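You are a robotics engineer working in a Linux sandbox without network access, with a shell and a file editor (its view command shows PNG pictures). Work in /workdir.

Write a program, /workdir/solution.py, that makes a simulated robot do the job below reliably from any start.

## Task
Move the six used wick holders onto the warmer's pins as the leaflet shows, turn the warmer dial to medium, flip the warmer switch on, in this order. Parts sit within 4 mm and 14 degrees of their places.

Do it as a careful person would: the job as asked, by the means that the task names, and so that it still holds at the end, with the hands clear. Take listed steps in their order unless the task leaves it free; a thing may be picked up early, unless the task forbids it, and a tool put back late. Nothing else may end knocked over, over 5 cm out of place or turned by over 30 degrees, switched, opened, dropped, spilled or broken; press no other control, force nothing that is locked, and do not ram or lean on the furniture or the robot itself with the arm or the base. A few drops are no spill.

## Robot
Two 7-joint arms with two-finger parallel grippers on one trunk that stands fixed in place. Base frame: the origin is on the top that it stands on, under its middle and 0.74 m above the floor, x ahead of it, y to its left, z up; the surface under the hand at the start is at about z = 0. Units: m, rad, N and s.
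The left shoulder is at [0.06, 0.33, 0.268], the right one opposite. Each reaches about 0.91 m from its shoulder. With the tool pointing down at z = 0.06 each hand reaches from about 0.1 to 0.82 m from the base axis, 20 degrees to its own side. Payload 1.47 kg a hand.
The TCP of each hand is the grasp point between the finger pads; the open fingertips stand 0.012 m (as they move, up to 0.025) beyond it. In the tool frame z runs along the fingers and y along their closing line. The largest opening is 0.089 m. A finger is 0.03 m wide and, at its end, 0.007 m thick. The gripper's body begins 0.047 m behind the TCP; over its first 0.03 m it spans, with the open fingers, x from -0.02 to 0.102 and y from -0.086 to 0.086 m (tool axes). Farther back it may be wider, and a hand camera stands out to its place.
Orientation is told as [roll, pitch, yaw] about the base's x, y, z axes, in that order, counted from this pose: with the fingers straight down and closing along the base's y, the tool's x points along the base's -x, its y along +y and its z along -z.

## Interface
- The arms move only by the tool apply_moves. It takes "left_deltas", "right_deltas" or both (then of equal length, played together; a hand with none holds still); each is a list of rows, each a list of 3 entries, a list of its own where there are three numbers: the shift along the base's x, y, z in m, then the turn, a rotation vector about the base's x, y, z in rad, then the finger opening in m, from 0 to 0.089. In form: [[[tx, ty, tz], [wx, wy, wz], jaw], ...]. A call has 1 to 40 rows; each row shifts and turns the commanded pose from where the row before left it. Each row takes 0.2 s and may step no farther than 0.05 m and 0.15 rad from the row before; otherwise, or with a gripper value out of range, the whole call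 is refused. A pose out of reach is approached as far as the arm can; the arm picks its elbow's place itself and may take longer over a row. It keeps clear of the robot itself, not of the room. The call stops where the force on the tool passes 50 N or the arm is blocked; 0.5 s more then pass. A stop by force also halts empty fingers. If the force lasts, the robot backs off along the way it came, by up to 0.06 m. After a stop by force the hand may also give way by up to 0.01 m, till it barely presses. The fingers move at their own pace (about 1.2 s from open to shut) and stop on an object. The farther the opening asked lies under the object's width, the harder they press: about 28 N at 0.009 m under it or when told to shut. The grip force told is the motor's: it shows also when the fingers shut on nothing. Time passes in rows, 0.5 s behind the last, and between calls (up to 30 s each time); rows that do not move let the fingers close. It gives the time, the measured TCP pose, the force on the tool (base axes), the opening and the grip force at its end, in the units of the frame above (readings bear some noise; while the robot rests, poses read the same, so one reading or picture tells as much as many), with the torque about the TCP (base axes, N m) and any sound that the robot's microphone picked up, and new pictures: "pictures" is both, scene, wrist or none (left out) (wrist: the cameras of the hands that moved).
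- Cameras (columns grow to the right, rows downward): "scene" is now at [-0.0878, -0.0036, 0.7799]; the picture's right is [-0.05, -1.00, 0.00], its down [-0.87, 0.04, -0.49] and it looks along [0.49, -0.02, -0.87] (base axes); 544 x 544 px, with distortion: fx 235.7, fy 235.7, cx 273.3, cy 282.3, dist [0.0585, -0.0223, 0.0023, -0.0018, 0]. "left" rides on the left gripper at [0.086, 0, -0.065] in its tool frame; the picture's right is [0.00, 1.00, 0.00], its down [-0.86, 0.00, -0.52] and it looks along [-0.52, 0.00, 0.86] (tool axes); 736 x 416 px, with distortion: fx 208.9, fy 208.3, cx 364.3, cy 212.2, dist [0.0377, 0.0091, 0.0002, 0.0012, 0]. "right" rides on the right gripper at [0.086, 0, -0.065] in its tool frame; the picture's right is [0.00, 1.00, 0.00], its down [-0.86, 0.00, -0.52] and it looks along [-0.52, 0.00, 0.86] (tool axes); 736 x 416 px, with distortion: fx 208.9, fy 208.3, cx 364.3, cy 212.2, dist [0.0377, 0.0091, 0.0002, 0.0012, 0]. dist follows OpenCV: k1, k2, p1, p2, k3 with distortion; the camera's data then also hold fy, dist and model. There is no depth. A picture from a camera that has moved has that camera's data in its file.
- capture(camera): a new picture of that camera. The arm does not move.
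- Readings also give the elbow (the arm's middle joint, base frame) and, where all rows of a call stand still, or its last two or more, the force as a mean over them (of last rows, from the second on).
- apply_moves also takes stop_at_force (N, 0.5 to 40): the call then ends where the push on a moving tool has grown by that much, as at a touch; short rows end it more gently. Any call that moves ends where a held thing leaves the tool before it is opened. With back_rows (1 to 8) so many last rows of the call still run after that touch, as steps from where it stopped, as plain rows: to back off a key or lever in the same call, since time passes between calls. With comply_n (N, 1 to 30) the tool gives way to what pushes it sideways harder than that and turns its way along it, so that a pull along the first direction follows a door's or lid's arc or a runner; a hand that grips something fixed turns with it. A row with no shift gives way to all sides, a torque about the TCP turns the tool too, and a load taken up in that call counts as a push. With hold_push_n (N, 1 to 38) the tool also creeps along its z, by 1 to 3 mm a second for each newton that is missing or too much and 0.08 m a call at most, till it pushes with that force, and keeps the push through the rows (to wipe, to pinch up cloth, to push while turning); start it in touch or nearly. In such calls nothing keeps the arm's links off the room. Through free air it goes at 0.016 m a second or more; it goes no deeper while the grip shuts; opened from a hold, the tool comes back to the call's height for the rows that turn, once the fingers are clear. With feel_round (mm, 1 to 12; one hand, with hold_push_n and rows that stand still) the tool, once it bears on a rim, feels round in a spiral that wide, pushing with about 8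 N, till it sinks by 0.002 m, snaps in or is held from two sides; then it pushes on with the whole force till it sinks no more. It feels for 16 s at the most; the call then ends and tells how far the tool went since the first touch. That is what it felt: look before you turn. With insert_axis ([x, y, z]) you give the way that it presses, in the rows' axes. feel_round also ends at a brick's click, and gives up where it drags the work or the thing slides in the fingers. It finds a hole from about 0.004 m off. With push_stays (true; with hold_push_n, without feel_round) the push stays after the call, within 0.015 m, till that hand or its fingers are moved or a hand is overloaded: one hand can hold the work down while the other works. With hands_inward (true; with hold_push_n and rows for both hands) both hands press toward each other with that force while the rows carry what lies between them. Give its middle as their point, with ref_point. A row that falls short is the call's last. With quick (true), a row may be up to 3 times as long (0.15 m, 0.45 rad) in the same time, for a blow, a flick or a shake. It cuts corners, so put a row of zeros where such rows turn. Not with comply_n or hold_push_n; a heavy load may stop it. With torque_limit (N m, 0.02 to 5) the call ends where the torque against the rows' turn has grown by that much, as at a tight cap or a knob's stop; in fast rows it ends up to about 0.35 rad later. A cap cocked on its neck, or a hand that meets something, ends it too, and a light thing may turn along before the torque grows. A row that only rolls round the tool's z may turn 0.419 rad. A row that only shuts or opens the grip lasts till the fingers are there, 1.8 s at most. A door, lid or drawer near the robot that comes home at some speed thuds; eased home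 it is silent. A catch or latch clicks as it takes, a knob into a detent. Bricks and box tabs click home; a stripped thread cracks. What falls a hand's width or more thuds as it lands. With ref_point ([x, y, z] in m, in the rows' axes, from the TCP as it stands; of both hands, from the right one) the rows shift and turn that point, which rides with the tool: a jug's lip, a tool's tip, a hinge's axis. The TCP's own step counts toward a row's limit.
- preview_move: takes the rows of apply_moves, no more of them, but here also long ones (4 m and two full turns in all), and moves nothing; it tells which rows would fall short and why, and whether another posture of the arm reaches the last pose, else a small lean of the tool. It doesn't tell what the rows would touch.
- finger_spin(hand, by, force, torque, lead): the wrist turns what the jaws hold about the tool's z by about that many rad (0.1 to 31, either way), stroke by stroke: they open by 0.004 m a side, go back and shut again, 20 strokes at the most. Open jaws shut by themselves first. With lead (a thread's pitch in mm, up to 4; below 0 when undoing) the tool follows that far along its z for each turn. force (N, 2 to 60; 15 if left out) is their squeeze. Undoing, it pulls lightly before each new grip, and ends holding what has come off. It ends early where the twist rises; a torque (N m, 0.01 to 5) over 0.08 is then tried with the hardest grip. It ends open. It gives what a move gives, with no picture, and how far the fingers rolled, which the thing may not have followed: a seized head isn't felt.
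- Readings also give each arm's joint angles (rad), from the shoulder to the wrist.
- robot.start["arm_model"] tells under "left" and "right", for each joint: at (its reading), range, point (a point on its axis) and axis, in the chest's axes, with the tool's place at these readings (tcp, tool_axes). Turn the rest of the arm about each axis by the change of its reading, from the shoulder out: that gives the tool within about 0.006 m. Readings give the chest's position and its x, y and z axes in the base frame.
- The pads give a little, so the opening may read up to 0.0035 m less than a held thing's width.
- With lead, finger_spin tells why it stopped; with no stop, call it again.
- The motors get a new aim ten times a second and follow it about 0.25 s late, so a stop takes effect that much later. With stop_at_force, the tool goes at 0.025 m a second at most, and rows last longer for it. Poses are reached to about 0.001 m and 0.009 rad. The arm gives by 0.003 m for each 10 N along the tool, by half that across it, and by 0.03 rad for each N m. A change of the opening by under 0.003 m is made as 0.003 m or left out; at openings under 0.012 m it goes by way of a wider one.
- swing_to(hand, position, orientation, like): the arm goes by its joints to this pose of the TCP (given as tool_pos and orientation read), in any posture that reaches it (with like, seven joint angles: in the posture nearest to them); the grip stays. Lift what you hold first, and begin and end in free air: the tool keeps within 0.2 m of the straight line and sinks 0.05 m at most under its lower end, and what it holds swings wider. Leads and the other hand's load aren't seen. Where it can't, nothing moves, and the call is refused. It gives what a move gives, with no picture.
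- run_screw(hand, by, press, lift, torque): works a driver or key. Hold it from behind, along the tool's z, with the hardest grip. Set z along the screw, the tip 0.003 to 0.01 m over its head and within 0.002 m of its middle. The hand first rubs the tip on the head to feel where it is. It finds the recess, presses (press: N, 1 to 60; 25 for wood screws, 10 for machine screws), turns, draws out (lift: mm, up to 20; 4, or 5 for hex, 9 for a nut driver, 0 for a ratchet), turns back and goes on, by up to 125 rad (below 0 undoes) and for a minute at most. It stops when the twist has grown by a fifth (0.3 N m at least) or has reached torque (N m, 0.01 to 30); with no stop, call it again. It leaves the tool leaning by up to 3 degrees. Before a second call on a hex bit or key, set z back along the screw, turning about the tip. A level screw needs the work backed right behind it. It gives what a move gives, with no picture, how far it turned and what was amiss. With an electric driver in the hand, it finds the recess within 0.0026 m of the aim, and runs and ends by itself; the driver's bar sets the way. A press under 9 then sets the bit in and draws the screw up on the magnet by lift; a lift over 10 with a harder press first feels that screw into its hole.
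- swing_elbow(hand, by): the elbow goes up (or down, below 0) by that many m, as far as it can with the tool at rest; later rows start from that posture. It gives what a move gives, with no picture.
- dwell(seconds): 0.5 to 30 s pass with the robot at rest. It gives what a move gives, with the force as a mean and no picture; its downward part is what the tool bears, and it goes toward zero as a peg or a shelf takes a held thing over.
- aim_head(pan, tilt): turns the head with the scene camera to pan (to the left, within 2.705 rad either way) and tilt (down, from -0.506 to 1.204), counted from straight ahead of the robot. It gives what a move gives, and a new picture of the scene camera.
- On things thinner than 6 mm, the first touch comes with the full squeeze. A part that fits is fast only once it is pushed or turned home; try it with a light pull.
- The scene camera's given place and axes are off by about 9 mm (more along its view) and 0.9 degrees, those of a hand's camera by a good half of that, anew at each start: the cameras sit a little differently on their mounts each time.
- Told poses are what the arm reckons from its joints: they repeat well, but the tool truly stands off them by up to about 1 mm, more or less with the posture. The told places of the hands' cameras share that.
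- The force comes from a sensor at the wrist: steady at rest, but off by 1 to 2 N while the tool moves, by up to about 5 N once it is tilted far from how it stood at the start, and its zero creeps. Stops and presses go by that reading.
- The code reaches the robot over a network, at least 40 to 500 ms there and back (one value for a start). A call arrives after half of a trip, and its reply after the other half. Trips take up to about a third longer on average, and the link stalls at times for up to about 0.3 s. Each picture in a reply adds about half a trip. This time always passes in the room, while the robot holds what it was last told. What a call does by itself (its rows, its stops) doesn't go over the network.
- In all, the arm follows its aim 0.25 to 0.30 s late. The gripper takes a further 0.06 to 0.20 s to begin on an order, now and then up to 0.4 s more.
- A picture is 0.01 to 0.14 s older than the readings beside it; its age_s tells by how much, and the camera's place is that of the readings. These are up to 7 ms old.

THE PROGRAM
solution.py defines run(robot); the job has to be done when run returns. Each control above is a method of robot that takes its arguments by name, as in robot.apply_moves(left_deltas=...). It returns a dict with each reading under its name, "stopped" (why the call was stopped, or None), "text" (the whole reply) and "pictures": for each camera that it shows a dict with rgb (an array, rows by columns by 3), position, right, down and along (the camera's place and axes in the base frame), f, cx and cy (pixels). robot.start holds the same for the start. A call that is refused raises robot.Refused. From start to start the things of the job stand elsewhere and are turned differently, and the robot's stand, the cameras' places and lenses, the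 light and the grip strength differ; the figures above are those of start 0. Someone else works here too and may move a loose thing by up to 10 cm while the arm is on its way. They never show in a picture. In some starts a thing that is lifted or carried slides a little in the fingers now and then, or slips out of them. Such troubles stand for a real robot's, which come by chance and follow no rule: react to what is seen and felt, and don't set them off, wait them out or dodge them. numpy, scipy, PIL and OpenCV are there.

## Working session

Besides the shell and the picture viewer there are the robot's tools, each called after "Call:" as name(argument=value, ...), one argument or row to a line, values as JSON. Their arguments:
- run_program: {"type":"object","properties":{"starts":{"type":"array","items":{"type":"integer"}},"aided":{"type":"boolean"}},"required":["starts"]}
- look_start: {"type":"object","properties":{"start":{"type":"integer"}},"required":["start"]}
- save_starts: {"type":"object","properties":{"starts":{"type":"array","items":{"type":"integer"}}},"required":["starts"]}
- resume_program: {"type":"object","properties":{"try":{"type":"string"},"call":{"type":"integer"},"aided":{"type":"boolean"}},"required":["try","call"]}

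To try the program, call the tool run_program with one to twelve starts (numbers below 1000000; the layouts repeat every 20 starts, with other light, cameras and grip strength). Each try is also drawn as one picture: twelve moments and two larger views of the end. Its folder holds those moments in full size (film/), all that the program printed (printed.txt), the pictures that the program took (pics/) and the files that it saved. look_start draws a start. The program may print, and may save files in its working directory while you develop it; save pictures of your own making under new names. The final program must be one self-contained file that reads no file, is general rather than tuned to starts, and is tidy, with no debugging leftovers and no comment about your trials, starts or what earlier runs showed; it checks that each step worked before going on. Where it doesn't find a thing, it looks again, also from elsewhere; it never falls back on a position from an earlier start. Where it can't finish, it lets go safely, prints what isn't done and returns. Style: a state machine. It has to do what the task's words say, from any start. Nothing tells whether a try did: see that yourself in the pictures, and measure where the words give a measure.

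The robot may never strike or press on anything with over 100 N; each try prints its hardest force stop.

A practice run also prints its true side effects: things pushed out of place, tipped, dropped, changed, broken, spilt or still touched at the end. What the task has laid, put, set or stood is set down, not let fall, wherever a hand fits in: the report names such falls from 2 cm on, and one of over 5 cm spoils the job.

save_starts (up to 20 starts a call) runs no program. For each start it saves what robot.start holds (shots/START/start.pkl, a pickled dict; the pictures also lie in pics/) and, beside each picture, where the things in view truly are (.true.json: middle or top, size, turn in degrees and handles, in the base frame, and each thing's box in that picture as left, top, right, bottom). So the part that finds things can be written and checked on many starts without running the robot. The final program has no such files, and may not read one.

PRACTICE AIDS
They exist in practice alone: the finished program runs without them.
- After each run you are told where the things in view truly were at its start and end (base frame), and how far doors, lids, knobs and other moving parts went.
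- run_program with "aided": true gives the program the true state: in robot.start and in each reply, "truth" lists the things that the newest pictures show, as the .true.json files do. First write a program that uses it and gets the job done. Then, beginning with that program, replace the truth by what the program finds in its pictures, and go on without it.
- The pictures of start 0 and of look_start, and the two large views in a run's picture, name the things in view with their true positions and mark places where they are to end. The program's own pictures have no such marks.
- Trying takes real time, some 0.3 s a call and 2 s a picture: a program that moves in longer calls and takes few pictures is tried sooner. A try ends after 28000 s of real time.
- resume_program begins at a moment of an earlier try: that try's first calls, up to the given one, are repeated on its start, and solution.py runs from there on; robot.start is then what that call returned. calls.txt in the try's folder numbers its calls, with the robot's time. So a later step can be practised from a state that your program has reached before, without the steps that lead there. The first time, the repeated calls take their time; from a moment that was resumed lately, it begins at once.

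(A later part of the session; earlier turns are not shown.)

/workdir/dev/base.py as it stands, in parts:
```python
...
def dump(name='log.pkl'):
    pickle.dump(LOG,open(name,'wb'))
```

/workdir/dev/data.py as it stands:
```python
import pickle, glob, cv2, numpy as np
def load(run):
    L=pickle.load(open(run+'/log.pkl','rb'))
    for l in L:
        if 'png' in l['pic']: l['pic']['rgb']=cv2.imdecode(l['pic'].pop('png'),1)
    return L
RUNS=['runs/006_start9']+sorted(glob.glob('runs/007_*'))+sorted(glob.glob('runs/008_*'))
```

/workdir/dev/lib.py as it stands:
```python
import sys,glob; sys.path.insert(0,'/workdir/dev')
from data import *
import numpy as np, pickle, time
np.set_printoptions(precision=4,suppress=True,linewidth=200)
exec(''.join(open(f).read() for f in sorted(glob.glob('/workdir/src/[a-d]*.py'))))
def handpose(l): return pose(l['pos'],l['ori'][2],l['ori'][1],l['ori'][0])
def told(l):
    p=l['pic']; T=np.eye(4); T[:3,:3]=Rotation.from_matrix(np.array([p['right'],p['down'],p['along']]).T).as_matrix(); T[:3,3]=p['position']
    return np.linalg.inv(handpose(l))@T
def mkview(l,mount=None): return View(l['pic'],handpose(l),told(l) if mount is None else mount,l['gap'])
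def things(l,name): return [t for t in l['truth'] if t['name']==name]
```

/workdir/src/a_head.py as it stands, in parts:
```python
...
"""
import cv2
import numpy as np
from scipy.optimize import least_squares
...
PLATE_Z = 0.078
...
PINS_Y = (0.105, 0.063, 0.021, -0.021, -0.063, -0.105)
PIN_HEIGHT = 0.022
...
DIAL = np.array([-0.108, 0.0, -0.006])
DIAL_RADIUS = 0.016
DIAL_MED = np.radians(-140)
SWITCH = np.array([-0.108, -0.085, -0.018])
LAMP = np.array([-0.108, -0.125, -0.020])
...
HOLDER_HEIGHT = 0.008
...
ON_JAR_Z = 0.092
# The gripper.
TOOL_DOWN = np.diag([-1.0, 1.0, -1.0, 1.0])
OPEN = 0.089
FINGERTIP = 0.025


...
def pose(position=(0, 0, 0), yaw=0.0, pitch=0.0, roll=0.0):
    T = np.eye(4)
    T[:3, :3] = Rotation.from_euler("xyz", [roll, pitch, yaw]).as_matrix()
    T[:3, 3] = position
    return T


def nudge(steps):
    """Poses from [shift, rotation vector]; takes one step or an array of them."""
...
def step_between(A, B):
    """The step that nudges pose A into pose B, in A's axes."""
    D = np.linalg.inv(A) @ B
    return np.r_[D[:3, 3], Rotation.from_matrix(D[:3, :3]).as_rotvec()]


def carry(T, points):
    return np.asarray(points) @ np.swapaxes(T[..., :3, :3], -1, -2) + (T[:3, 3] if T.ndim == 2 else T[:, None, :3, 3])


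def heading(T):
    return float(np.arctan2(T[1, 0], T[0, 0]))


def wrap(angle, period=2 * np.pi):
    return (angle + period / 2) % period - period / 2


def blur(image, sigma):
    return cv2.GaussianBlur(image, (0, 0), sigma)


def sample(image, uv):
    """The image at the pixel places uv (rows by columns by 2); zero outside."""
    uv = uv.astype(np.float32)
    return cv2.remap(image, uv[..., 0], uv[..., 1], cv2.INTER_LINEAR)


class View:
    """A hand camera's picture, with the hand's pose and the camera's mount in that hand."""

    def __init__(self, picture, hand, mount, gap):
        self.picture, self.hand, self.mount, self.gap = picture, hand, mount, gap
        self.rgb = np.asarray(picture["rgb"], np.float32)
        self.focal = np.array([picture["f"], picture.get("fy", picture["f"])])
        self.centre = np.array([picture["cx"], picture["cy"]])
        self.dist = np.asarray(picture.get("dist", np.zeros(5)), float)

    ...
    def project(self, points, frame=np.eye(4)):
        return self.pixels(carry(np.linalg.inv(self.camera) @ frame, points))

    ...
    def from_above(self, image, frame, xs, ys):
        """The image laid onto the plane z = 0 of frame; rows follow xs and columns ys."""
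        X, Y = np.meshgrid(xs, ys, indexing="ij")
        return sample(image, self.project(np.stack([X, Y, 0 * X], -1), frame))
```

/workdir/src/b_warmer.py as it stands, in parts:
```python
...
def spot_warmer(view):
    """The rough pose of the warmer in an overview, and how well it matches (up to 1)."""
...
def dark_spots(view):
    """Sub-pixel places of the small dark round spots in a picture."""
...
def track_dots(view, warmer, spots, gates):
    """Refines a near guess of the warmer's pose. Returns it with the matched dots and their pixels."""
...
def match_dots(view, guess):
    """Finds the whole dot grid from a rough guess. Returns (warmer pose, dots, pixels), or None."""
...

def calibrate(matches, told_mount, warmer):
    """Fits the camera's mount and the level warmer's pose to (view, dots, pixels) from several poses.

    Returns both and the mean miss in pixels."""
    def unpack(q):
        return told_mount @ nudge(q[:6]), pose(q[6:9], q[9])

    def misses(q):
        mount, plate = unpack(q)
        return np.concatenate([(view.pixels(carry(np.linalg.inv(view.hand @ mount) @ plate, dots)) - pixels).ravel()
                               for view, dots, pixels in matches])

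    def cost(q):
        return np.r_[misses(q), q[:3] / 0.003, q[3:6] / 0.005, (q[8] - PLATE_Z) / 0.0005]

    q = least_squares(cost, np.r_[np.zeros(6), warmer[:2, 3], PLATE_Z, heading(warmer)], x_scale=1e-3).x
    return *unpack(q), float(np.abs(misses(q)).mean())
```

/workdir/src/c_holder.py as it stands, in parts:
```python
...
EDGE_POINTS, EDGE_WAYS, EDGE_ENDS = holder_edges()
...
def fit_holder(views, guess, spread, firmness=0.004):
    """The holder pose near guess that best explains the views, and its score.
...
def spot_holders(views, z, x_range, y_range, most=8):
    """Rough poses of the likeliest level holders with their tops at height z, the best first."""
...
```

View /tmp/a.png

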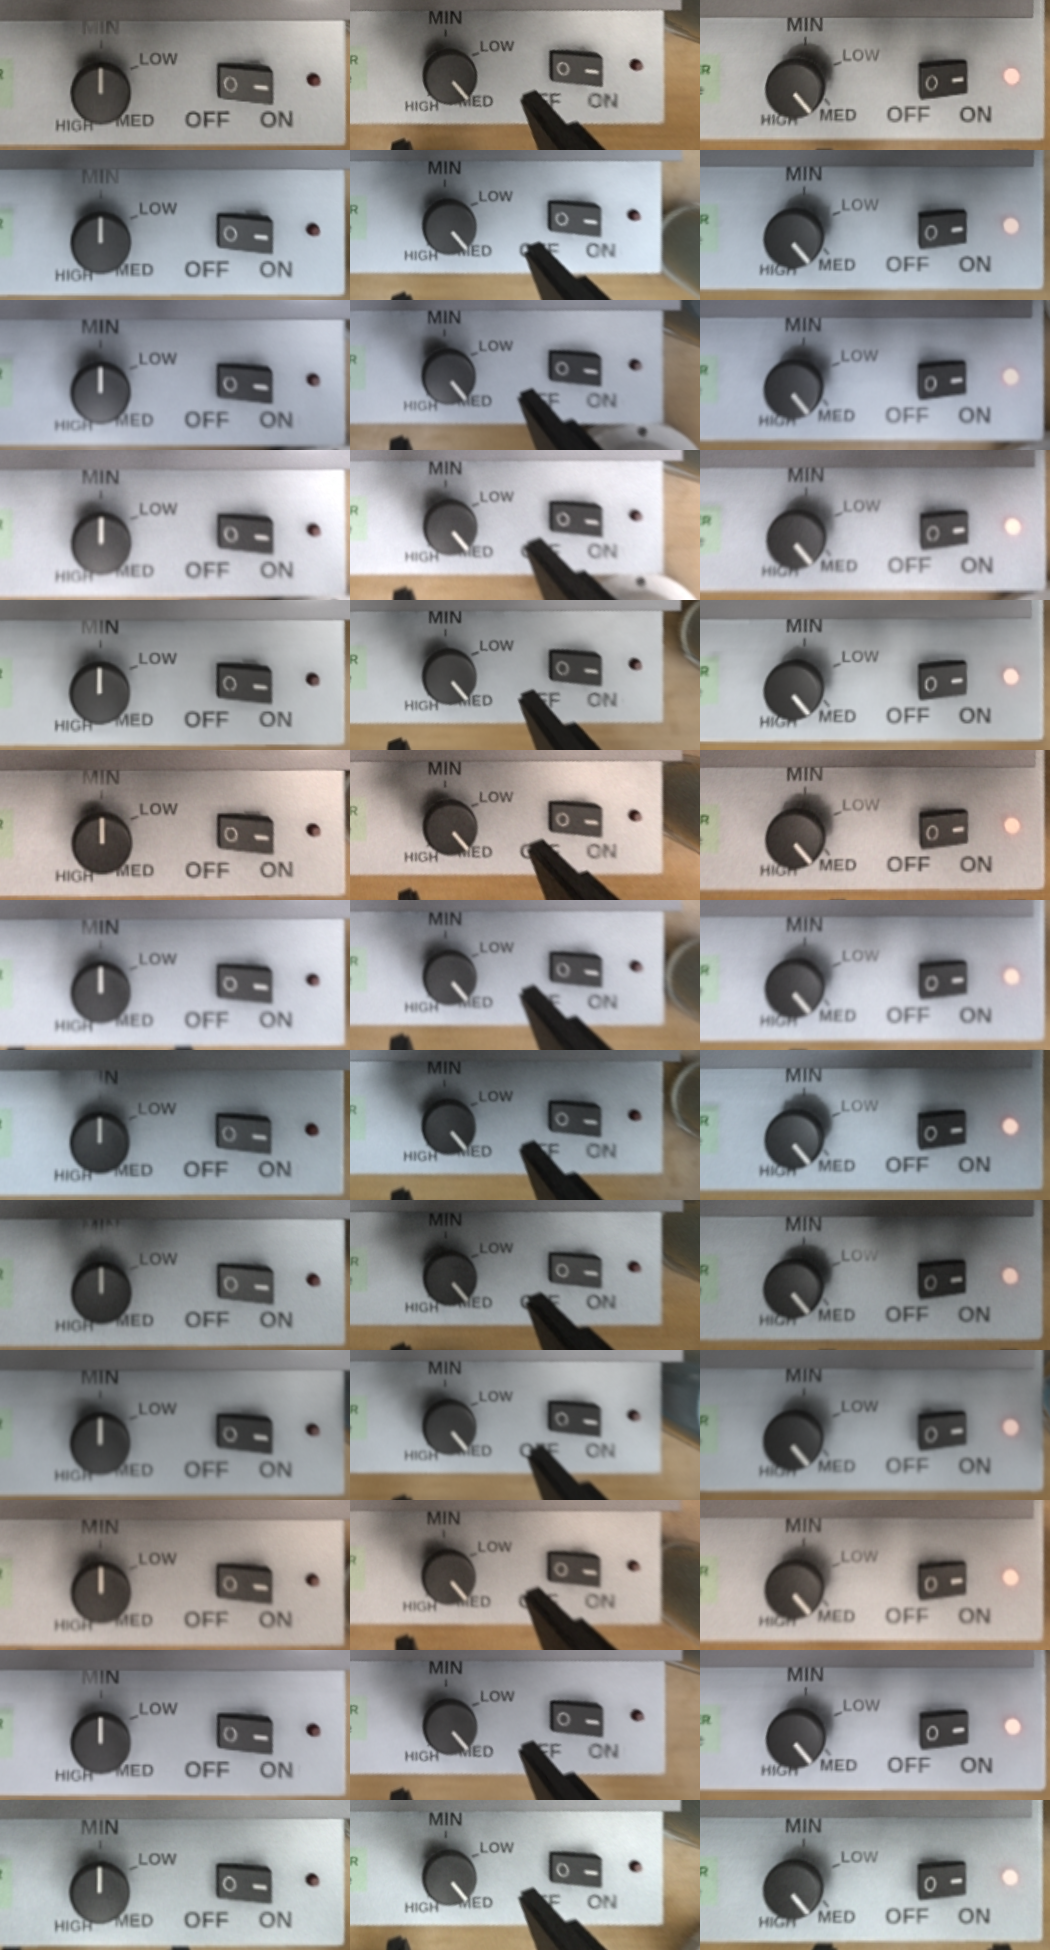

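```bash
cd /workdir && sed -i 's/^LAMP = .*/LAMP = np.array([-0.106, -0.127, -0.020])/' src/a_head.py && cat > src/d_panel.py <<'E'


# ---------------------------------------------------------------- seeing the controls

def read_dial(view, warmer):
    """The angle of the dial's white pointer in the warmer's frame, or None where it doesn't show."""
    grey = np.log(view.rgb.mean(2) + 8)
    angles = np.radians(np.arange(-250, 110, 1.0))
    best = (0.25, None)
    for offset in np.arange(-0.002, 0.00201, 0.00025):
        lines = []
        for across in (offset - 0.003, offset, offset + 0.003):
            points = np.array([[r, across, 0] for r in np.arange(0.002, 0.0131, 0.0005)])
            turned = carry(nudge(np.outer(angles, [0, 0, 0, 0, 0, 1])), points)
            lines.append(sample(grey, view.project(DIAL + turned, warmer)))
        contrast = (lines[1] - np.maximum(lines[0], lines[2])).mean(1)
        if contrast.max() > best[0]:
            near = np.maximum(contrast - 0.85 * contrast.max(), 0)
            best = (contrast.max(), np.angle(near @ np.exp(1j * angles)))
    return None if best[1] is None else wrap(best[1] - DIAL_MED / 2) + DIAL_MED / 2


def lamp_is_lit(view, warmer):
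    """Unlit, the pilot lamp is a dark spot on the panel; lit, it is as bright as the panel and redder."""
    axis = np.arange(-0.009, 0.0091, 0.0005)
    patch = blur(view.from_above(view.rgb, warmer @ pose(LAMP), axis, axis), 3.0) + 1
    patch /= np.median(patch, axis=(0, 1))
    middle = patch[12:-12, 12:-12]
    return bool(middle[..., 0].min() > 0.8 and (middle[..., 0] - middle[..., 2]).max() > 0.03)
E
cat > /tmp/t10.py <<'E'
exec(open('dev/lib.py').read())
CAL=pickle.load(open('dev/cal.pkl','rb'))
for r in RUNS:
    L=load(r); m,W=CAL[r,'right']; o=[]
    for tag in('all','dial0','dial1','dial2','switch'):
        l=[l for l in L if l['tag']==tag][0]; v=mkview(l,m); a=read_dial(v,W)
        axis = np.arange(-0.009, 0.0091, 0.0005)
        patch = blur(v.from_above(v.rgb, W @ pose(LAMP), axis, axis), 3.0) + 1
        patch /= np.median(patch, axis=(0, 1)); mid=patch[12:-12,12:-12]
        o.append('%7s %d %.2f %.2f |'%(None if a is None else round(np.degrees(a),1),lamp_is_lit(v,W),mid[...,0].min(),(mid[...,0]-mid[...,2]).max()))
    print(*o)
E
python3 /tmp/t10.py; cat runs/008_start30/calls.txt | tail -5; python3 - <<'E'
import pickle
s=pickle.load(open('/workdir/shots/10/start.pkl','rb')); print(s.keys()); print({k:(v if k!='rgb' else 0) for k,v in s['pictures']['left'].items()}); print([ (j['range']) for j in s['arm_model']['left']['joints']] if 'joints' in s['arm_model']['left'] else s['arm_model']['left'])
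E
```

```text
   -0.6 0 0.36 0.15 |     1.2 0 0.38 0.17 |    -1.4 0 0.39 0.19 |  -140.3 0 0.34 0.12 |  -139.1 1 1.13 0.17 |
   -0.5 0 0.38 0.11 |     0.9 0 0.36 0.14 |    -1.4 0 0.41 0.19 |  -141.8 0 0.33 0.11 |  -140.0 1 1.13 0.23 |
    0.9 0 0.43 0.12 |    -1.4 0 0.41 0.11 |    -0.5 0 0.40 0.14 |  -141.1 0 0.38 0.07 |  -141.9 1 1.07 0.16 |
   -1.1 0 0.47 0.11 |    -0.1 0 0.42 0.12 |     0.3 0 0.41 0.14 |  -140.5 0 0.40 0.08 |  -141.4 1 1.02 0.09 |
   -0.4 0 0.41 0.10 |     0.1 0 0.36 0.11 |     0.9 0 0.38 0.17 |  -140.1 0 0.33 0.10 |  -140.2 1 1.10 0.17 |
    1.3 0 0.40 0.15 |     1.1 0 0.37 0.12 |    -0.1 0 0.42 0.19 |  -139.9 0 0.35 0.10 |  -140.5 1 1.06 0.11 |
   -0.5 0 0.45 0.08 |    -0.3 0 0.41 0.11 |     0.3 0 0.43 0.14 |  -139.9 0 0.41 0.09 |  -141.2 1 1.06 0.18 |
   -0.6 0 0.42 0.12 |    -2.5 0 0.37 0.15 |    -0.8 0 0.40 0.16 |  -141.2 0 0.35 0.13 |  -140.9 1 1.19 0.31 |
   -0.9 0 0.41 0.12 |    -0.5 0 0.39 0.14 |     0.4 0 0.41 0.18 |  -140.2 0 0.38 0.13 |  -140.4 1 1.17 0.28 |
    0.3 0 0.45 0.10 |    -1.3 0 0.42 0.12 |    -1.1 0 0.47 0.17 |  -139.9 0 0.40 0.10 |  -140.6 1 1.08 0.20 |
    1.1 0 0.45 0.13 |     0.6 0 0.41 0.13 |    -0.6 0 0.44 0.17 |  -139.1 0 0.41 0.11 |  -140.3 1 1.07 0.10 |
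    0.5 0 0.35 0.12 |     0.2 0 0.38 0.14 |    -0.9 0 0.39 0.18 |  -139.8 0 0.36 0.11 |  -141.4 1 1.05 0.17 |
    0.7 0 0.41 0.10 |     0.9 0 0.37 0.13 |    -0.2 0 0.39 0.17 |  -139.4 0 0.35 0.11 |  -139.9 1 1.06 0.13 |
90 208.3 s apply_moves
91 211.6 s apply_moves
92 212.6 s apply_moves
93 213.8 s apply_moves
94 215.4 s apply_moves
dict_keys(['stopped', 'text', 'clock', 'left_tool_pos', 'left_orientation', 'left_wrist_force', 'left_ft_torque', 'left_finger_gap', 'left_gripper_force', 'left_joint angles', 'left_elbow', 'right_tool_pos', 'right_orientation', 'right_wrist_force', 'right_ft_torque', 'right_finger_gap', 'right_gripper_force', 'right_joint angles', 'right_elbow', 'chest position', 'chest axes', 'pictures', 'arm_model'])
{'position': array([0.2615, 0.1797, 0.4841]), 'right': array([2.1e-03, 1.0e+00, 2.0e-04]), 'down': array([ 0.8551, -0.0019,  0.5184]), 'along': array([ 0.5184, -0.0009, -0.8551]), 'f': 208.9, 'cx': 364.3, 'cy': 212.2, 'fy': 208.3, 'dist': array([0.0377, 0.0091, 0.0002, 0.0012, 0.    ]), 'model': 'radial', 'age_s': 0.068, 'rgb': 0}
{'at': [1.10636, -0.52255, -0.41312, 1.92073, -0.20368, 1.70484, -2.42636], 'range': [[-3.05433, 3.05433], [-2.02458, 2.05949], [-3.05433, 3.05433], [-0.05236, 3.15905], [-3.05433, 3.05433], [-1.65806, 3.10669], [-3.05433, 3.05433]], 'point': [[0.06, 0.33, 0.0], [0.06, 0.33, 0.0], [-0.0055, 0.4607, 0.2539], [0.032, 0.4329, 0.2779], [0.2909, 0.2285, 0.3985], [0.2909, 0.2285, 0.3985], [0.3481, 0.1787, 0.3013]], 'axis': [[0.0, 0.0, -1.0], [0.8941, 0.4479, 0.0], [0.2235, -0.4462, -0.8666], [0.663, 0.7213, -0.2004], [-0.7478, 0.6506, -0.1322], [0.6563, 0.7545, 0.0002], [0.001, -0.0011, 1.0]], 'slides': [False, False, False, False, False, False, False], 'tcp': [0.348, 0.1789, 0.1515], 'tool_axes': [[-1.0, 0.0007, 0.001], [0.0007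, 1.0, 0.0011], [-0.001, 0.0011, -1.0]]}
```

```bash
cd /workdir && cat > src/e_arm.py <<'E'


# ---------------------------------------------------------------- the arms

class Arm:
    """An arm and its camera. Yaws are unwrapped along the wrist's range; at `home` the camera is on the far side."""

    def __init__(self, robot, name):
        self.robot, self.name = robot, name
        self.side = 1 if name == "left" else -1
        self.home = self.side * np.pi
        self.jaw = OPEN
        self.mount = None
        self.warmer = None
        self.read(robot.start)

    def read(self, reply):
        self.reply = reply
        self.position = np.array(reply[self.name + "_tool_pos"], float)
        self.gap = reply[self.name + "_finger_gap"]
        self.force = np.array(reply[self.name + "_wrist_force"], float)
        roll, pitch, yaw = reply[self.name + "_orientation"]
        bearing = np.arctan2(self.position[1] - self.side * SHOULDER[1], self.position[0] - SHOULDER[0])
        wound = bearing + self.home + self.side * reply[self.name + "_joint angles"][6]
        self.angles = np.array([wound + wrap(yaw - wound), pitch, roll])

    @property
    def hand(self):
        return pose(self.position, *self.angles)

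    def move(self, position=None, angles=None, jaw=None, pace=0.04, touch=None, rest=0):
        """Goes straight to a position and (yaw, pitch, roll), or until it feels `touch` N. True if it got there."""
        position = self.position if position is None else np.asarray(position, float)
        angles = self.angles if angles is None else np.r_[angles, 0, 0][:3]
        self.jaw = self.jaw if jaw is None else jaw
        count = int(max(np.linalg.norm(position - self.position) / pace, np.abs(angles - self.angles).sum() / 0.14)) + 1
        turns = Rotation.from_euler("xyz", np.linspace(self.angles, angles, count + 1)[:, ::-1])
        shift = ((position - self.position) / count).tolist()
        rows = [[shift, turn.tolist(), self.jaw] for turn in (turns[1:] * turns[:-1].inv()).as_rotvec()]
        rows += [[[0, 0, 0], [0, 0, 0], self.jaw]] * rest
        options = {"stop_at_force": touch} if touch else {}
        for first in range(0, len(rows), 40):
            self.read(self.robot.apply_moves(**{self.name + "_deltas": rows[first:first + 40]}, **options))
            if self.reply["stopped"]:
                return False
        return np.linalg.norm(position - self.position) < 0.003 and np.abs(angles - self.angles).max() < 0.03

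    def shift(self, by, **how):
        return self.move(self.position + by, **how)

    def set_jaw(self, jaw):
        self.move(jaw=jaw, rest=3)

    def rise(self, height, pace=0.02):
        return self.position[2] > height - 0.002 or self.move([*self.position[:2], height], pace=pace)

    def travel(self, position, angles, jaw=None):
        """Like move, but it first rises clear of the jars and pins."""
        self.rise(CARRY_Z)
        return self.move(position, angles, jaw, rest=2) or self.move(position, angles, rest=2)

    def look(self):
        self.read(self.robot.capture(camera=self.name))
        picture = self.reply["pictures"][self.name]
        if self.mount is None:
            camera = pose(picture["position"])
            camera[:3, :3] = Rotation.from_matrix(np.c_[picture["right"], picture["down"], picture["along"]]).as_matrix()
            self.mount = np.linalg.inv(self.hand) @ camera
        return View(picture, self.hand, self.mount)

    def look_from(self, position, angles, jaw=None):
        self.travel(position, angles, jaw)
        return self.look()

    def at_warmer(self, point):
        return carry(self.warmer, point)

    def pose_to_put(self, grip, target):
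        """The position and angles that bring a thing held at `grip` (in the hand's frame) to `target`."""
        roll, pitch, yaw = Rotation.from_matrix((target @ np.linalg.inv(grip))[:3, :3]).as_euler("xyz")
        angles = np.array([self.home + wrap(yaw - self.home), pitch, roll])
        return target[:3, 3] - carry(pose((0, 0, 0), *angles), grip[:3, 3]), angles
E
cat > src/f_job.py <<'E'


# ---------------------------------------------------------------- the job

class GiveUp(Exception):
    pass


class Job:
    """The state machine: each state does one step, checks it, and returns the next state."""

    def __init__(self, robot):
        self.robot = robot
        self.left, self.right = Arm(robot, "left"), Arm(robot, "right")
        self.arm = None
        self.rough_warmer = None
        self.seated = [False] * len(PINS_Y)
        self.dial_set = self.switched_on = False
        self.pin = None
        self.loose = []
        self.holder = self.grip = None
        self.tries = Counter()

    def run(self):
        state = self.spread_hands
        try:
            while state:
                state = state()
        except (GiveUp, self.robot.Refused) as trouble:
            print("Stopped:", trouble)
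        self.withdraw()
        self.report()

    def attempt(self, what, most):
        """Counts an attempt at something and returns how many went before it."""
        self.tries[what] += 1
        if self.tries[what] > most:
            raise GiveUp(f"could not {what}")
        return self.tries[what] - 1

    def park(self, arm):
        outward = 0 if self.rough_warmer is None else max(0, arm.side * self.rough_warmer[1, 3])
        arm.rise(0.24, pace=0.04)
        arm.travel([0.30, arm.side * (0.42 + outward), 0.32], arm.home, OPEN)

    def take_over(self, arm):
        if self.arm is not arm:
            self.park(self.right if arm is self.left else self.left)
            self.arm, self.loose = arm, []

    def seat(self, pin, warmer=None):
        """The pose of a holder that sits on this pin."""
        return (self.arm.warmer if warmer is None else warmer) @ pose([0, PINS_Y[pin], HOLDER_HEIGHT])

    # ---- choosing the next step

    def spread_hands(self):
        for arm in (self.right, self.left):
            arm.travel([0.40, arm.side * 0.25, 0.32], arm.home, OPEN)
        return self.choose_step

    def choose_step(self):
        self.pin = None if all(self.seated) else self.seated.index(False)
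        self.take_over(self.left if self.pin is not None and PINS_Y[self.pin] > 0 else self.right)
        if self.arm.warmer is None:
            return self.find_warmer if self.rough_warmer is None else self.measure_warmer
        if self.pin is None:
            return self.inspect
        return self.approach if self.loose else self.survey

    # ---- the warmer

    def find_warmer(self):
        arm = self.arm
        x, y, z = OVERVIEWS[self.attempt("find the warmer", len(OVERVIEWS))]
        warmer, score = spot_warmer(arm.look_from([x, arm.side * y, z], arm.home, OPEN))
        if score < 0.4:
            return self.find_warmer
        self.rough_warmer = warmer
        return self.measure_warmer

    def measure_warmer(self):
        """Views the plate's dots from several sides, which gives the camera's mount and the warmer's pose."""
        arm, warmer, matches = self.arm, self.rough_warmer, []
        mirror = np.array([arm.side, 1, arm.side])
        arm.travel(carry(warmer, [-0.04, 0, 0.17]), arm.home, OPEN)
        for (x, y, z), angles in DOT_VIEWS:
            view = arm.look_from(carry(warmer, [x, arm.side * y, z]), mirror * angles)
            match = match_dots(view, warmer)
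            if match:
                warmer = pose([*match[0][:2, 3], PLATE_Z], heading(match[0]))
                matches.append((view, *match[1:]))
            elif not matches and warmer is self.rough_warmer and (x, y, z) == DOT_VIEWS[1][0]:
                break
        arm.rise(0.25, pace=0.04)
        if len(matches) < 3:
            return self.find_warmer
        mount, warmer, miss = calibrate(matches, arm.mount, warmer)
        if miss > 0.6:
            return self.find_warmer
        arm.mount, arm.warmer, self.rough_warmer = mount, warmer, warmer
        return self.choose_step

    # ---- the holders

    def survey(self):
        """Looks for holders that are not on a pin: on the jars at this arm's side first, then all around."""
        arm = self.arm
        before = self.attempt(f"find a holder for pin {self.pin + 1}", 6)
        middle = arm.warmer[1, 3]
        views = [arm.look_from([x, middle + arm.side * 0.30, 0.27], arm.home, OPEN) for x in (0.40, 0.25)]
        span = sorted(middle + arm.side * np.array([0.14, 0.6]))
        fits = [fit_level_holder(views, guess) for guess in spot_holders(views, ON_JAR_Z, (0.05, 0.6), span, 5)]
        self.loose = sorted((holder for holder, score in fits if score > SURE), key=lambda holder: abs(holder[1, 3] - middle))
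        return self.approach if self.loose else self.survey

    def approach(self):
        """Comes down over the next holder in two stages and measures it at each."""
        arm, holder, views = self.arm, self.loose.pop(0), []
        self.attempt(f"pick up a holder for pin {self.pin + 1}", 8)
        for height, doubt in ((0.09, [0.004, 0.004, 0.002, 0.01, 0.01, 0.06]), (0.04, [0.0015, 0.0015, 0.001, 0.01, 0.01, 0.02])):
            position, angles = arm.pose_to_put(PINCH, pose(holder[:3, 3] + [0, 0, height], heading(holder)))
            views.append(arm.look_from(position, angles, STRADDLE))
            holder, score = fit_holder(views, holder, doubt)
            if score < SURE or fit_holder(views[-1:], holder, SLIGHT_DOUBT)[1] < SURE:
                self.loose = []
                return self.survey
        self.holder = holder
        return self.pinch

    def pinch(self):
        """Straddles the holder's waist, shuts the fingers on it and lifts it straight off its wick."""
        arm = self.arm
        position, angles = arm.pose_to_put(PINCH, pose(self.holder[:3, 3], heading(self.holder)))
        if arm.move(position + [0, 0, 0.025], angles):
            arm.move(position, angles, pace=0.005, touch=4)
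        view = arm.look()
        holder, score = fit_holder([view], self.holder, SLIGHT_DOUBT)
        self.grip = np.linalg.inv(view.hand) @ holder
        if score < SURE or np.abs(step_between(PINCH, self.grip)[:3]).max() > 0.005:
            self.loose = []
            return self.survey
        self.grip = pose([self.grip[0, 3], 0, self.grip[2, 3]], np.pi)
        arm.set_jaw(SQUEEZE)
        if self.holding():
            arm.rise(CARRY_Z, pace=0.012)
        return self.carry_over if self.holding() else self.recover

    def holding(self):
        return self.arm.jaw == SQUEEZE and 0.011 < self.arm.gap < 0.024

    def measure_grip(self, view):
        """Updates the holder's pose in the hand. False if it doesn't show there."""
        for doubt in ([0.003, 0.0006, 0.003, 0.02, 0.07, 0.015], [0.007, 0.001, 0.006, 0.05, 0.25, 0.03]):
            holder, score = fit_holder([view], view.hand @ self.grip, doubt)
            if score > 0.65:
                break
        if score > SURE:
            self.grip = np.linalg.inv(view.hand) @ holder
        return score > SURE

    def carry_over(self):
        arm = self.arm
        position, angles = arm.pose_to_put(self.grip, self.seat(self.pin))
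        arm.move([*position[:2], CARRY_Z], angles[0], pace=0.03)
        if not self.holding():
            return self.recover
        if np.linalg.norm(arm.position[:2] - position[:2]) > 0.003:
            self.attempt(f"reach pin {self.pin + 1}", 4)
            return self.carry_over
        return self.thread

    def thread(self):
        """Lines the middle hole up with the pin, as one picture shows both, and lowers the holder over it."""
        arm = self.arm
        before = self.attempt(f"thread a holder on pin {self.pin + 1}", len(SEARCH))
        above = pose([0, 0, PIN_HEIGHT])
        arm.move(*arm.pose_to_put(self.grip, self.seat(self.pin) @ above), pace=0.01, rest=2)
        view = arm.look()
        if not self.holding():
            return self.recover
        self.measure_grip(view)
        seat = self.seat(self.pin, recheck_warmer(view, arm.warmer)) @ pose([*SEARCH[before], 0])
        arm.move(*arm.pose_to_put(self.grip, seat @ above), pace=0.01)
        arm.move(*arm.pose_to_put(self.grip, seat @ pose([0, 0, -0.002])), pace=0.002, touch=3)
        if not self.holding():
            return self.recover
        if (arm.hand @ self.grip)[2, 3] - seat[2, 3] > 0.007:
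            arm.shift([0, 0, 0.01], pace=0.005)
            return self.thread
        return self.release

    def release(self):
        arm = self.arm
        arm.set_jaw(LET_GO)
        arm.rise(CARRY_Z, pace=0.012)
        self.seated[self.pin] = self.is_seated(self.pin, arm.look()) or self.is_seated(self.pin, self.view_pin(self.pin))
        return self.choose_step if self.seated[self.pin] else self.recover

    def view_pin(self, pin):
        return self.arm.look_from(self.seat(pin)[:3, 3] + [-0.04, 0, 0.085], self.arm.home, OPEN)

    def is_seated(self, pin, view):
        seat = self.seat(pin, recheck_warmer(view, self.arm.warmer))
        holder, score = fit_holder([view], seat, [0.0015, 0.0015, 0.001, 0.02, 0.02, 0.08])
        off = step_between(seat, holder)
        return score > SURE and np.linalg.norm(off[:3]) < 0.0035 and np.linalg.norm(off[3:]) < np.radians(11)

    def recover(self):
        self.arm.set_jaw(LET_GO)
        self.arm.rise(0.2)
        self.loose = []
        return self.survey

    def inspect(self):
        """Makes sure that all six holders still sit on their pins before the controls are touched."""
        self.attempt("keep the holders on their pins", 4)
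        view = self.arm.look_from(self.arm.at_warmer([-0.04, 0, 0.12]), self.arm.home, OPEN)
        self.seated = [self.is_seated(pin, view) or self.is_seated(pin, self.view_pin(pin)) for pin in range(len(PINS_Y))]
        return self.turn_dial if all(self.seated) else self.choose_step

    # ---- the controls

    def view_panel(self, aside=0.0):
        return self.arm.look_from(self.arm.at_warmer(DIAL + [0, -0.04 + aside, 0.08]), self.arm.home, OPEN)

    def turn_dial(self):
        """Reads the pointer and turns the dial by what it lacks of MED, until it reads MED."""
        arm = self.arm
        before = self.attempt("turn the dial to medium", 5)
        pointer = read_dial(self.view_panel(0.01 * before), arm.warmer)
        if pointer is None:
            return self.turn_dial
        turn = DIAL_MED - pointer
        self.dial_set = abs(turn) < np.radians(5)
        if self.dial_set:
            return self.flip_switch
        dial, yaw = arm.at_warmer(DIAL), arm.home / 2 - turn / 2
        if arm.travel([*dial[:2], CARRY_Z], yaw, 2 * DIAL_RADIUS + 0.014):
            if arm.move(dial + [0, 0, 0.013], pace=0.005, touch=5):
                arm.set_jaw(2 * DIAL_RADIUS - 0.01)
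                if abs(arm.gap - 2 * DIAL_RADIUS) < 0.005:
                    arm.move(dial + [0, 0, 0.013], yaw + turn, rest=2)
                arm.set_jaw(2 * DIAL_RADIUS + 0.014)
        return self.turn_dial

    def flip_switch(self):
        """Presses the ON side of the rocker with the shut fingers, until the pilot lamp is lit."""
        arm = self.arm
        before = self.attempt("switch the warmer on", 4)
        spot = arm.at_warmer(SWITCH + [0, -0.009, FINGERTIP])
        arm.travel([*spot[:2], CARRY_Z], arm.home + heading(arm.warmer), 0.0)
        arm.set_jaw(0.0)
        if arm.move(spot + [0, 0, 0.012], pace=0.02):
            arm.move(spot - [0, 0, 0.005], pace=0.001, touch=8 + 3 * before)
        arm.rise(CARRY_Z)
        view = self.view_panel()
        self.switched_on = lamp_is_lit(view, arm.warmer) or lamp_is_lit(self.view_panel(-0.04), arm.warmer)
        return None if self.switched_on else self.flip_switch

    # ---- the end

    def withdraw(self):
        for arm in (self.left, self.right):
            if arm is self.arm:
                self.park(arm)

    def report(self):
        missing = [f"holder on pin {pin + 1} from the left" for pin, done in enumerate(self.seated) if not done]
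        missing += ["dial at medium"] * (not self.dial_set) + ["switch on"] * (not self.switched_on)
        print("Not done: " + ", ".join(missing) if missing else "Done: six holders on the pins, dial at medium, warmer on.")


def run(robot):
    Job(robot).run()
E
python3 - <<'E'
s=open('/workdir/src/a_head.py').read()
s=s.replace('import cv2\n','from collections import Counter\n\nimport cv2\n')
s=s.replace('''TOOL_DOWN = np.diag([-1.0, 1.0, -1.0, 1.0])
OPEN = 0.089
FINGERTIP = 0.025
''','''SHOULDER = (0.06, 0.33)
FINGERTIP = 0.025
OPEN, STRADDLE, LET_GO, SQUEEZE = 0.089, 0.034, 0.028, 0.006
PINCH = np.array([[-1, 0, 0, 0], [0, -1, 0, 0], [0, 0, 1, -0.0155], [0, 0, 0, 1.0]])
CARRY_Z = 0.146

# Looking. Places are for the left hand; the right hand's are mirrored.
OVERVIEWS = ((0.40, 0.18, 0.32), (0.38, 0.0, 0.34), (0.28, 0.1, 0.34), (0.38, -0.12, 0.34), (0.30, 0.3, 0.34))
DOT_VIEWS = (((-0.05, 0, 0.092), (np.pi, 0, 0)), ((0, 0.03, 0.082), (np.pi / 2, 0.3, 0)),
             ((0.01, 0, 0.072), (0.3, 0, 0)), ((-0.02, 0, 0.092), (2.4, 0.2, -0.35)))
SURE = 0.55
SLIGHT_DOUBT = (0.001, 0.001, 0.001, 0.01, 0.01, 0.015)
SEARCH = 0.0015 * np.array([[0, 0], [0, 0], [1, 0], [-1, 0], [0, 1], [0, -1], [2, 0], [-2, 0]])
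''')
s=s.replace("def __init__(self, picture, hand, mount, gap):\n        self.picture, self.hand, self.mount, self.gap = picture, hand, mount, gap","def __init__(self, picture, hand, mount):\n        self.hand, self.mount = hand, mount")
open('/workdir/src/a_head.py','w').write(s)
s=open('/workdir/src/b_warmer.py').read()
s=s.replace('''def calibrate(''','''def recheck_warmer(view, warmer):
    """The warmer's pose as this picture shows it, if enough of its dots show; else the pose as it was."""
    seen, dots, _ = track_dots(view, warmer, dark_spots(view), (2.5, 1.5, 1))
    if len(dots) < 30 or np.linalg.norm(seen[:3, 3] - warmer[:3, 3]) > 0.003:
        return warmer
    return seen


def calibrate(''')
open('/workdir/src/b_warmer.py','w').write(s)
s=open('/workdir/src/c_holder.py').read()
s+='''

def fit_level_holder(views, guess):
    """Fits a rough find in those of the views that show it whole."""
    whole = [view for view in views if sample(view.clear, view.project(EDGE_POINTS, guess)[None]).mean() > 0.9]
    return fit_holder(whole or views, guess, [0.002, 0.002, 0.001, 0.005, 0.005, 0.05])
'''
open('/workdir/src/c_holder.py','w').write(s)
s=open('/workdir/dev/lib.py').read().replace(",l['gap'])",")"); open('/workdir/dev/lib.py','w').write(s)
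E
cat > dev/logsuffix.py <<'E'


# ==== development logging (not part of the final program)
import pickle, sys, traceback
LOG = []
_look, _move, _fit = Arm.look, Arm.move, fit_holder
STATE = [None]
def _logged_look(self):
    v = _look(self)
    pic = dict(self.reply["pictures"][self.name]); pic["png"] = cv2.imencode(".png", pic.pop("rgb"))[1]
    LOG.append(dict(tag=STATE[0], hand=self.name, pic=pic, pos=self.position, ori=self.angles[::-1].copy(), gap=self.gap, mount=self.mount, warmer=self.warmer, truth=self.reply.get("truth"), clock=self.reply["clock"]))
    return v
TRACE = []
def _logged_move(self, position=None, angles=None, *a, **k):
    ok = _move(self, position, angles, *a, **k)
    TRACE.append("  move %s %s %s %s -> %s %s gap %.4f F %s %s t=%.1f" % (self.name, None if position is None else np.round(position, 4), None if angles is None else np.round(angles, 2), k, self.position, self.angles.round(2), self.gap, self.force, self.reply["stopped"], self.reply["clock"]))
    heard = [l for l in self.reply["text"].split("\n") if "heard" in l]
    if heard: TRACE.append("  " + str(heard))
    if (not ok and not k.get("touch")) or (heard and STATE[0] != "flip_switch"): print("!!", STATE[0], TRACE[-1 - bool(heard)], heard)
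    return ok
def _logged_fit(views, guess, spread, *a, **k):
    T, s = _fit(views, guess, spread, *a, **k)
    TRACE.append("  fit n=%d pic %d %s yaw %.1f step %s score %.2f" % (len(views), len(LOG) - 1, T[:3, 3].round(4), np.degrees(heading(T)), (step_between(guess, T) * 1000).round(1), s))
    return T, s
Arm.look, Arm.move, fit_holder = _logged_look, _logged_move, _logged_fit
SEQ = []
def _wrap_state(name):
    f = getattr(Job, name)
    def g(self):
        STATE[0] = name; TRACE.append(name + " pin %s" % self.pin); SEQ.append(name)
        r = f(self)
        if name == "thread":
            d = step_between(PINCH, self.grip); TRACE.append("  grip %s" % (d * 1000).round(1))
            if abs(d[2]) > 0.002 or abs(d[4]) > 0.04 or abs(d[0]) > 0.002: print("slid", self.pin, (d * 1000).round(1))
        return r
    setattr(Job, name, g)
for _n in STATES if "STATES" in globals() else "spread_hands find_warmer measure_warmer survey search_around approach pinch carry_over thread release recover inspect turn_dial flip_switch".split():
    if hasattr(Job, _n): _wrap_state(_n)
_run = run
def run(robot):
    try: _run(robot)
    finally:
        print(dict(Counter(SEQ)))
        open("trace.txt", "w").write("\n".join(TRACE))
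        pickle.dump(LOG, open("log.pkl", "wb"))
E
cat > build.sh <<'E'
#!/bin/sh
cd /workdir
cat src/[a-z]_*.py > solution.py
for f in "$@"; do cat dev/$f.py >> solution.py; done
python3 -c "import ast;ast.parse(open('solution.py').read())" && wc -l solution.py
E
chmod +x build.sh; ./build.sh logsuffix; df -h /workdir | tail -1; du -sh runs
```

```text
819 solution.py
/dev/vda        252G  2.2G   79G   3% /
790M	runs
```

Call:
run_program(
  starts=[13,14],
)

```text
start 13: the program crashed; ended at 15 s after 5 calls; force stops 0; side effects: none; picture: runs/009_start13/film.png
truly, at the start (base frame, m): used wick holder middle [0.229, 0.119, 0.088], turned -25.0 degrees; used wick holder middle [0.373, 0.113, 0.088], turned -19.0 degrees; used wick holder middle [0.211, 0.254, 0.088], turned -22.0 degrees; used wick holder middle [0.246, -0.291, 0.088], turned 29.0 degrees; used wick holder middle [0.373, -0.326, 0.088], turned -22.0 degrees; used wick holder middle [0.201, -0.451, 0.088], turned 11.0 degrees; warmer dial middle [0.197, -0.1, 0.066], turned to 0.0 degrees (shut 0.0, open 210.0); warmer switch middle [0.197, -0.185, 0.058], turned to -0.0 degrees (shut 0.0, open 24.0); cured candle middle [0.373, -0.326, 0.053], turned -107.0 degrees; cured candle middle [0.246, -0.291, 0.053], turned -75.0 degrees; cured candle middle [0.373, 0.113, 0.053], turned -116.0 degrees; cured candle middle [0.229, 0.119, 0.053], turned -103.0 degrees; cured candle middle [0.201, -0.451, 0.053], turned -101.0 degrees; leaflet middle [0.598, -0.136, 0.133], turned -90.0 degrees; cured candle middle [0.211, 0.254, 0.053], turned -88.0 degrees
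truly, at the end (base frame, m): used wick holder middle [0.229, 0.119, 0.088], turned -25.0 degrees; used wick holder middle [0.373, 0.113, 0.088], turned -19.0 degrees; used wick holder middle [0.211, 0.254, 0.088], turned -22.0 degrees; used wick holder middle [0.246, -0.291, 0.088], turned 29.0 degrees; used wick holder middle [0.373, -0.326, 0.088], turned -22.0 degrees; used wick holder middle [0.201, -0.451, 0.088], turned 11.0 degrees; warmer dial middle [0.197, -0.1, 0.066], turned to 0.0 degrees (shut 0.0, open 210.0); warmer switch middle [0.197, -0.185, 0.058], turned to -0.0 degrees (shut 0.0, open 24.0); cured candle middle [0.373, 0.113, 0.053], turned -116.0 degrees; cured candle middle [0.201, -0.451, 0.053], turned -101.0 degrees; cured candle middle [0.373, -0.326, 0.053], turned -107.0 degrees; cured candle middle [0.246, -0.291, 0.053], turned -75.0 degrees; cured candle middle [0.229, 0.119, 0.053], turned -103.0 degrees; cured candle middle [0.211, 0.254, 0.053], turned -88.0 degrees; leaflet middle [0.598, -0.136, 0.133], turned -90.0 degrees
truly, parts that move: warmer dial turns from 0 (shut) to 210 (open) degrees: 0 at the start, 0 to 0 on the way, 0 at the end; warmer switch turns from 0 (shut) to 24 (open) degrees: -0 at the start, -0 to -0 on the way, -0 at the end
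{'spread_hands': 1, 'find_warmer': 1}
Traceback (most recent call last):
  File "solution.py", line 815, in run
    try: _run(robot)
         ~~~~^^^^^^^
  File "solution.py", line 774, in run
    Job(robot).run()
    ~~~~~~~~~~~~~~^^
  File "solution.py", line 527, in run
    state = state()
  File "solution.py", line 805, in g
    r = f(self)
  File "solution.py", line 575, in find_warmer
    warmer, score = spot_warmer(arm.look_from([x, arm.side * y, z], arm.home, OPEN))
                                ~~~~~~~~~~~~~^^^^^^^^^^^^^^^^^^^^^^^^^^^^^^^^^^^^^^
  File "solution.py", line 490, in look_from
    return self.look()
           ~~~~~~~~~^^
  File "solution.py", line 783, in _logged_look
    v = _look(self)
  File "solution.py", line 480, in look
    self.read(self.robot.capture(camera=self.name))
    ~~~~~~~~~^^^^^^^^^^^^^^^^^^^^^^^^^^^^^^^^^^^^^^
  File "solution.py", line 436, in read
    self.position = np.array(reply[self.name + "_tool_pos"], float)
                             ~~~~~^^^^^^^^^^^^^^^^^^^^^^^^^
KeyError: 'left_tool_pos'

start 14: the program crashed; ended at 16 s after 5 calls; force stops 0; side effects: none; picture: runs/009_start14/film.png
truly, at the start (base frame, m): used wick holder middle [0.234, 0.207, 0.088], turned 9.0 degrees; used wick holder middle [0.446, 0.225, 0.088], turned 26.0 degrees; used wick holder middle [0.303, 0.352, 0.088], turned -61.0 degrees; used wick holder middle [0.234, -0.24, 0.088], turned 1.0 degrees; used wick holder middle [0.432, -0.21, 0.088], turned -14.0 degrees; used wick holder middle [0.349, -0.394, 0.088], turned 56.0 degrees; warmer dial middle [0.247, 0.0, 0.066], turned to 0.0 degrees (shut 0.0, open 210.0); warmer switch middle [0.247, -0.085, 0.058], turned to -0.0 degrees (shut 0.0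, open 24.0); cured candle middle [0.446, 0.225, 0.053], turned -71.0 degrees; cured candle middle [0.234, 0.207, 0.053], turned -69.0 degrees; cured candle middle [0.432, -0.21, 0.053], turned -99.0 degrees; cured candle middle [0.303, 0.352, 0.053], turned -127.0 degrees; cured candle middle [0.234, -0.24, 0.053], turned -103.0 degrees; leaflet middle [0.64, -0.019, 0.133], turned -91.0 degrees; cured candle middle [0.349, -0.394, 0.053], turned -56.0 degrees
truly, at the end (base frame, m): used wick holder middle [0.234, 0.207, 0.088], turned 9.0 degrees; used wick holder middle [0.446, 0.225, 0.088], turned 26.0 degrees; used wick holder middle [0.303, 0.352, 0.088], turned -61.0 degrees; used wick holder middle [0.234, -0.24, 0.088], turned 1.0 degrees; used wick holder middle [0.432, -0.21, 0.088], turned -14.0 degrees; used wick holder middle [0.349, -0.394, 0.088], turned 56.0 degrees; warmer dial middle [0.247, 0.0, 0.066], turned to 0.0 degrees (shut 0.0, open 210.0); warmer switch middle [0.247, -0.085, 0.058], turned to -0.0 degrees (shut 0.0, open 24.0); cured candle middle [0.349, -0.394, 0.053], turned -56.0 degrees; cured candle middle [0.446, 0.225, 0.053], turned -71.0 degrees; cured candle middle [0.234, 0.207, 0.053], turned -69.0 degrees; cured candle middle [0.234, -0.24, 0.053], turned -103.0 degrees; cured candle middle [0.303, 0.352, 0.053], turned -127.0 degrees; cured candle middle [0.432, -0.21, 0.053], turned -99.0 degrees; leaflet middle [0.64, -0.019, 0.133], turned -91.0 degrees
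truly, parts that move: warmer dial turns from 0 (shut) to 210 (open) degrees: 0 at the start, 0 to 0 on the way, 0 at the end; warmer switch turns from 0 (shut) to 24 (open) degrees: -0 at the start, -0 to -0 on the way, -0 at the end
{'spread_hands': 1, 'find_warmer': 1}
Traceback (most recent call last):
  File "solution.py", line 815, in run
    try: _run(robot)
         ~~~~^^^^^^^
  File "solution.py", line 774, in run
    Job(robot).run()
    ~~~~~~~~~~~~~~^^
  File "solution.py", line 527, in run
    state = state()
  File "solution.py", line 805, in g
    r = f(self)
  File "solution.py", line 575, in find_warmer
    warmer, score = spot_warmer(arm.look_from([x, arm.side * y, z], arm.home, OPEN))
                                ~~~~~~~~~~~~~^^^^^^^^^^^^^^^^^^^^^^^^^^^^^^^^^^^^^^
  File "solution.py", line 490, in look_from
    return self.look()
           ~~~~~~~~~^^
  File "solution.py", line 783, in _logged_look
    v = _look(self)
  File "solution.py", line 480, in look
    self.read(self.robot.capture(camera=self.name))
    ~~~~~~~~~^^^^^^^^^^^^^^^^^^^^^^^^^^^^^^^^^^^^^^
  File "solution.py", line 436, in read
    self.position = np.array(reply[self.name + "_tool_pos"], float)
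                             ~~~~~^^^^^^^^^^^^^^^^^^^^^^^^^
KeyError: 'left_tool_pos'
```

```bash
cd /workdir && python3 - <<'E'
s=open('src/e_arm.py').read()
s=s.replace('''        self.read(self.robot.capture(camera=self.name))
''','''        self.read(self.robot.apply_moves(**{self.name + "_deltas": [[[0, 0, 0], [0, 0, 0], self.jaw]] * 2}, pictures="wrist"))
''').replace("return self.move(position, angles, jaw, rest=2) or self.move(position, angles, rest=2)","return self.move(position, angles, jaw) or self.move(position, angles)")
open('src/e_arm.py','w').write(s)
s=open('src/f_job.py').read()
s=s.replace("@ above), pace=0.01, rest=2)","@ above), pace=0.01)")
open('src/f_job.py','w').write(s)
E
./build.sh logsuffix
```

```text
819 solution.py
```

Call:
run_program(
  starts=[15],
)

```text
start 15: the program ran to its end; ended at 360 s after 158 calls; force stops 0; side effects: none; picture: runs/010_start15/film.png
truly, at the start (base frame, m): used wick holder middle [0.246, 0.271, 0.088], turned -42.0 degrees; used wick holder middle [0.444, 0.27, 0.088], turned -20.0 degrees; used wick holder middle [0.257, 0.399, 0.088], turned -49.0 degrees; used wick holder middle [0.222, -0.177, 0.088], turned 36.0 degrees; used wick holder middle [0.404, -0.139, 0.088], turned -43.0 degrees; used wick holder middle [0.274, -0.319, 0.088], turned 6.0 degrees; warmer dial middle [0.247, 0.05, 0.066], turned to 0.0 degrees (shut 0.0, open 210.0); warmer switch middle [0.247, -0.035, 0.058], turned to -0.0 degrees (shut 0.0, open 24.0); cured candle middle [0.246, 0.271, 0.053], turned -120.0 degrees; cured candle middle [0.444, 0.27, 0.053], turned -117.0 degrees; cured candle middle [0.404, -0.139, 0.053], turned -128.0 degrees; cured candle middle [0.257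, 0.399, 0.053], turned -115.0 degrees; leaflet middle [0.656, 0.028, 0.133], turned -93.0 degrees; cured candle middle [0.222, -0.177, 0.053], turned -68.0 degrees
truly, at the end (base frame, m): used wick holder middle [0.355, 0.113, 0.082], turned 0.0 degrees; used wick holder middle [0.354, 0.155, 0.082], turned 0.0 degrees; used wick holder middle [0.356, 0.07, 0.082], turned 0.0 degrees; used wick holder middle [0.355, -0.012, 0.082], turned -1.0 degrees; used wick holder middle [0.354, 0.029, 0.082], turned 0.0 degrees; used wick holder middle [0.354, -0.055, 0.082], turned 0.0 degrees; warmer dial middle [0.247, 0.05, 0.066], turned to 141.9 degrees (shut 0.0, open 210.0); warmer switch middle [0.247, -0.035, 0.058], turned to 24.0 degrees (shut 0.0, open 24.0); cured candle middle [0.257, 0.399, 0.053], turned -115.0 degrees; cured candle middle [0.274, -0.319, 0.053], turned -106.0 degrees; cured candle middle [0.246, 0.271, 0.053], turned -120.0 degrees; cured candle middle [0.444, 0.27, 0.053], turned -117.0 degrees; cured candle middle [0.222, -0.177, 0.053], turned -68.0 degrees; cured candle middle [0.404, -0.139, 0.053], turned -128.0 degrees
truly, parts that move: warmer dial turns from 0 (shut) to 210 (open) degrees: 0 at the start, 0 to 141.9 on the way, 141.9 at the end; warmer switch turns from 0 (shut) to 24 (open) degrees: -0 at the start, -0 to 24 on the way, 24 at the end
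slid 0 [  0.8   0.1  -2.7   5.  -15.2  -4.6]
slid 5 [ 0.7  0.1 -3.5  8.2 -5.  -4. ]
Done: six holders on the pins, dial at medium, warmer on.
{'spread_hands': 1, 'find_warmer': 1, 'measure_warmer': 2, 'survey': 2, 'approach': 6, 'pinch': 6, 'carry_over': 6, 'thread': 6, 'release': 6, 'inspect': 1, 'turn_dial': 2, 'flip_switch': 1}
```

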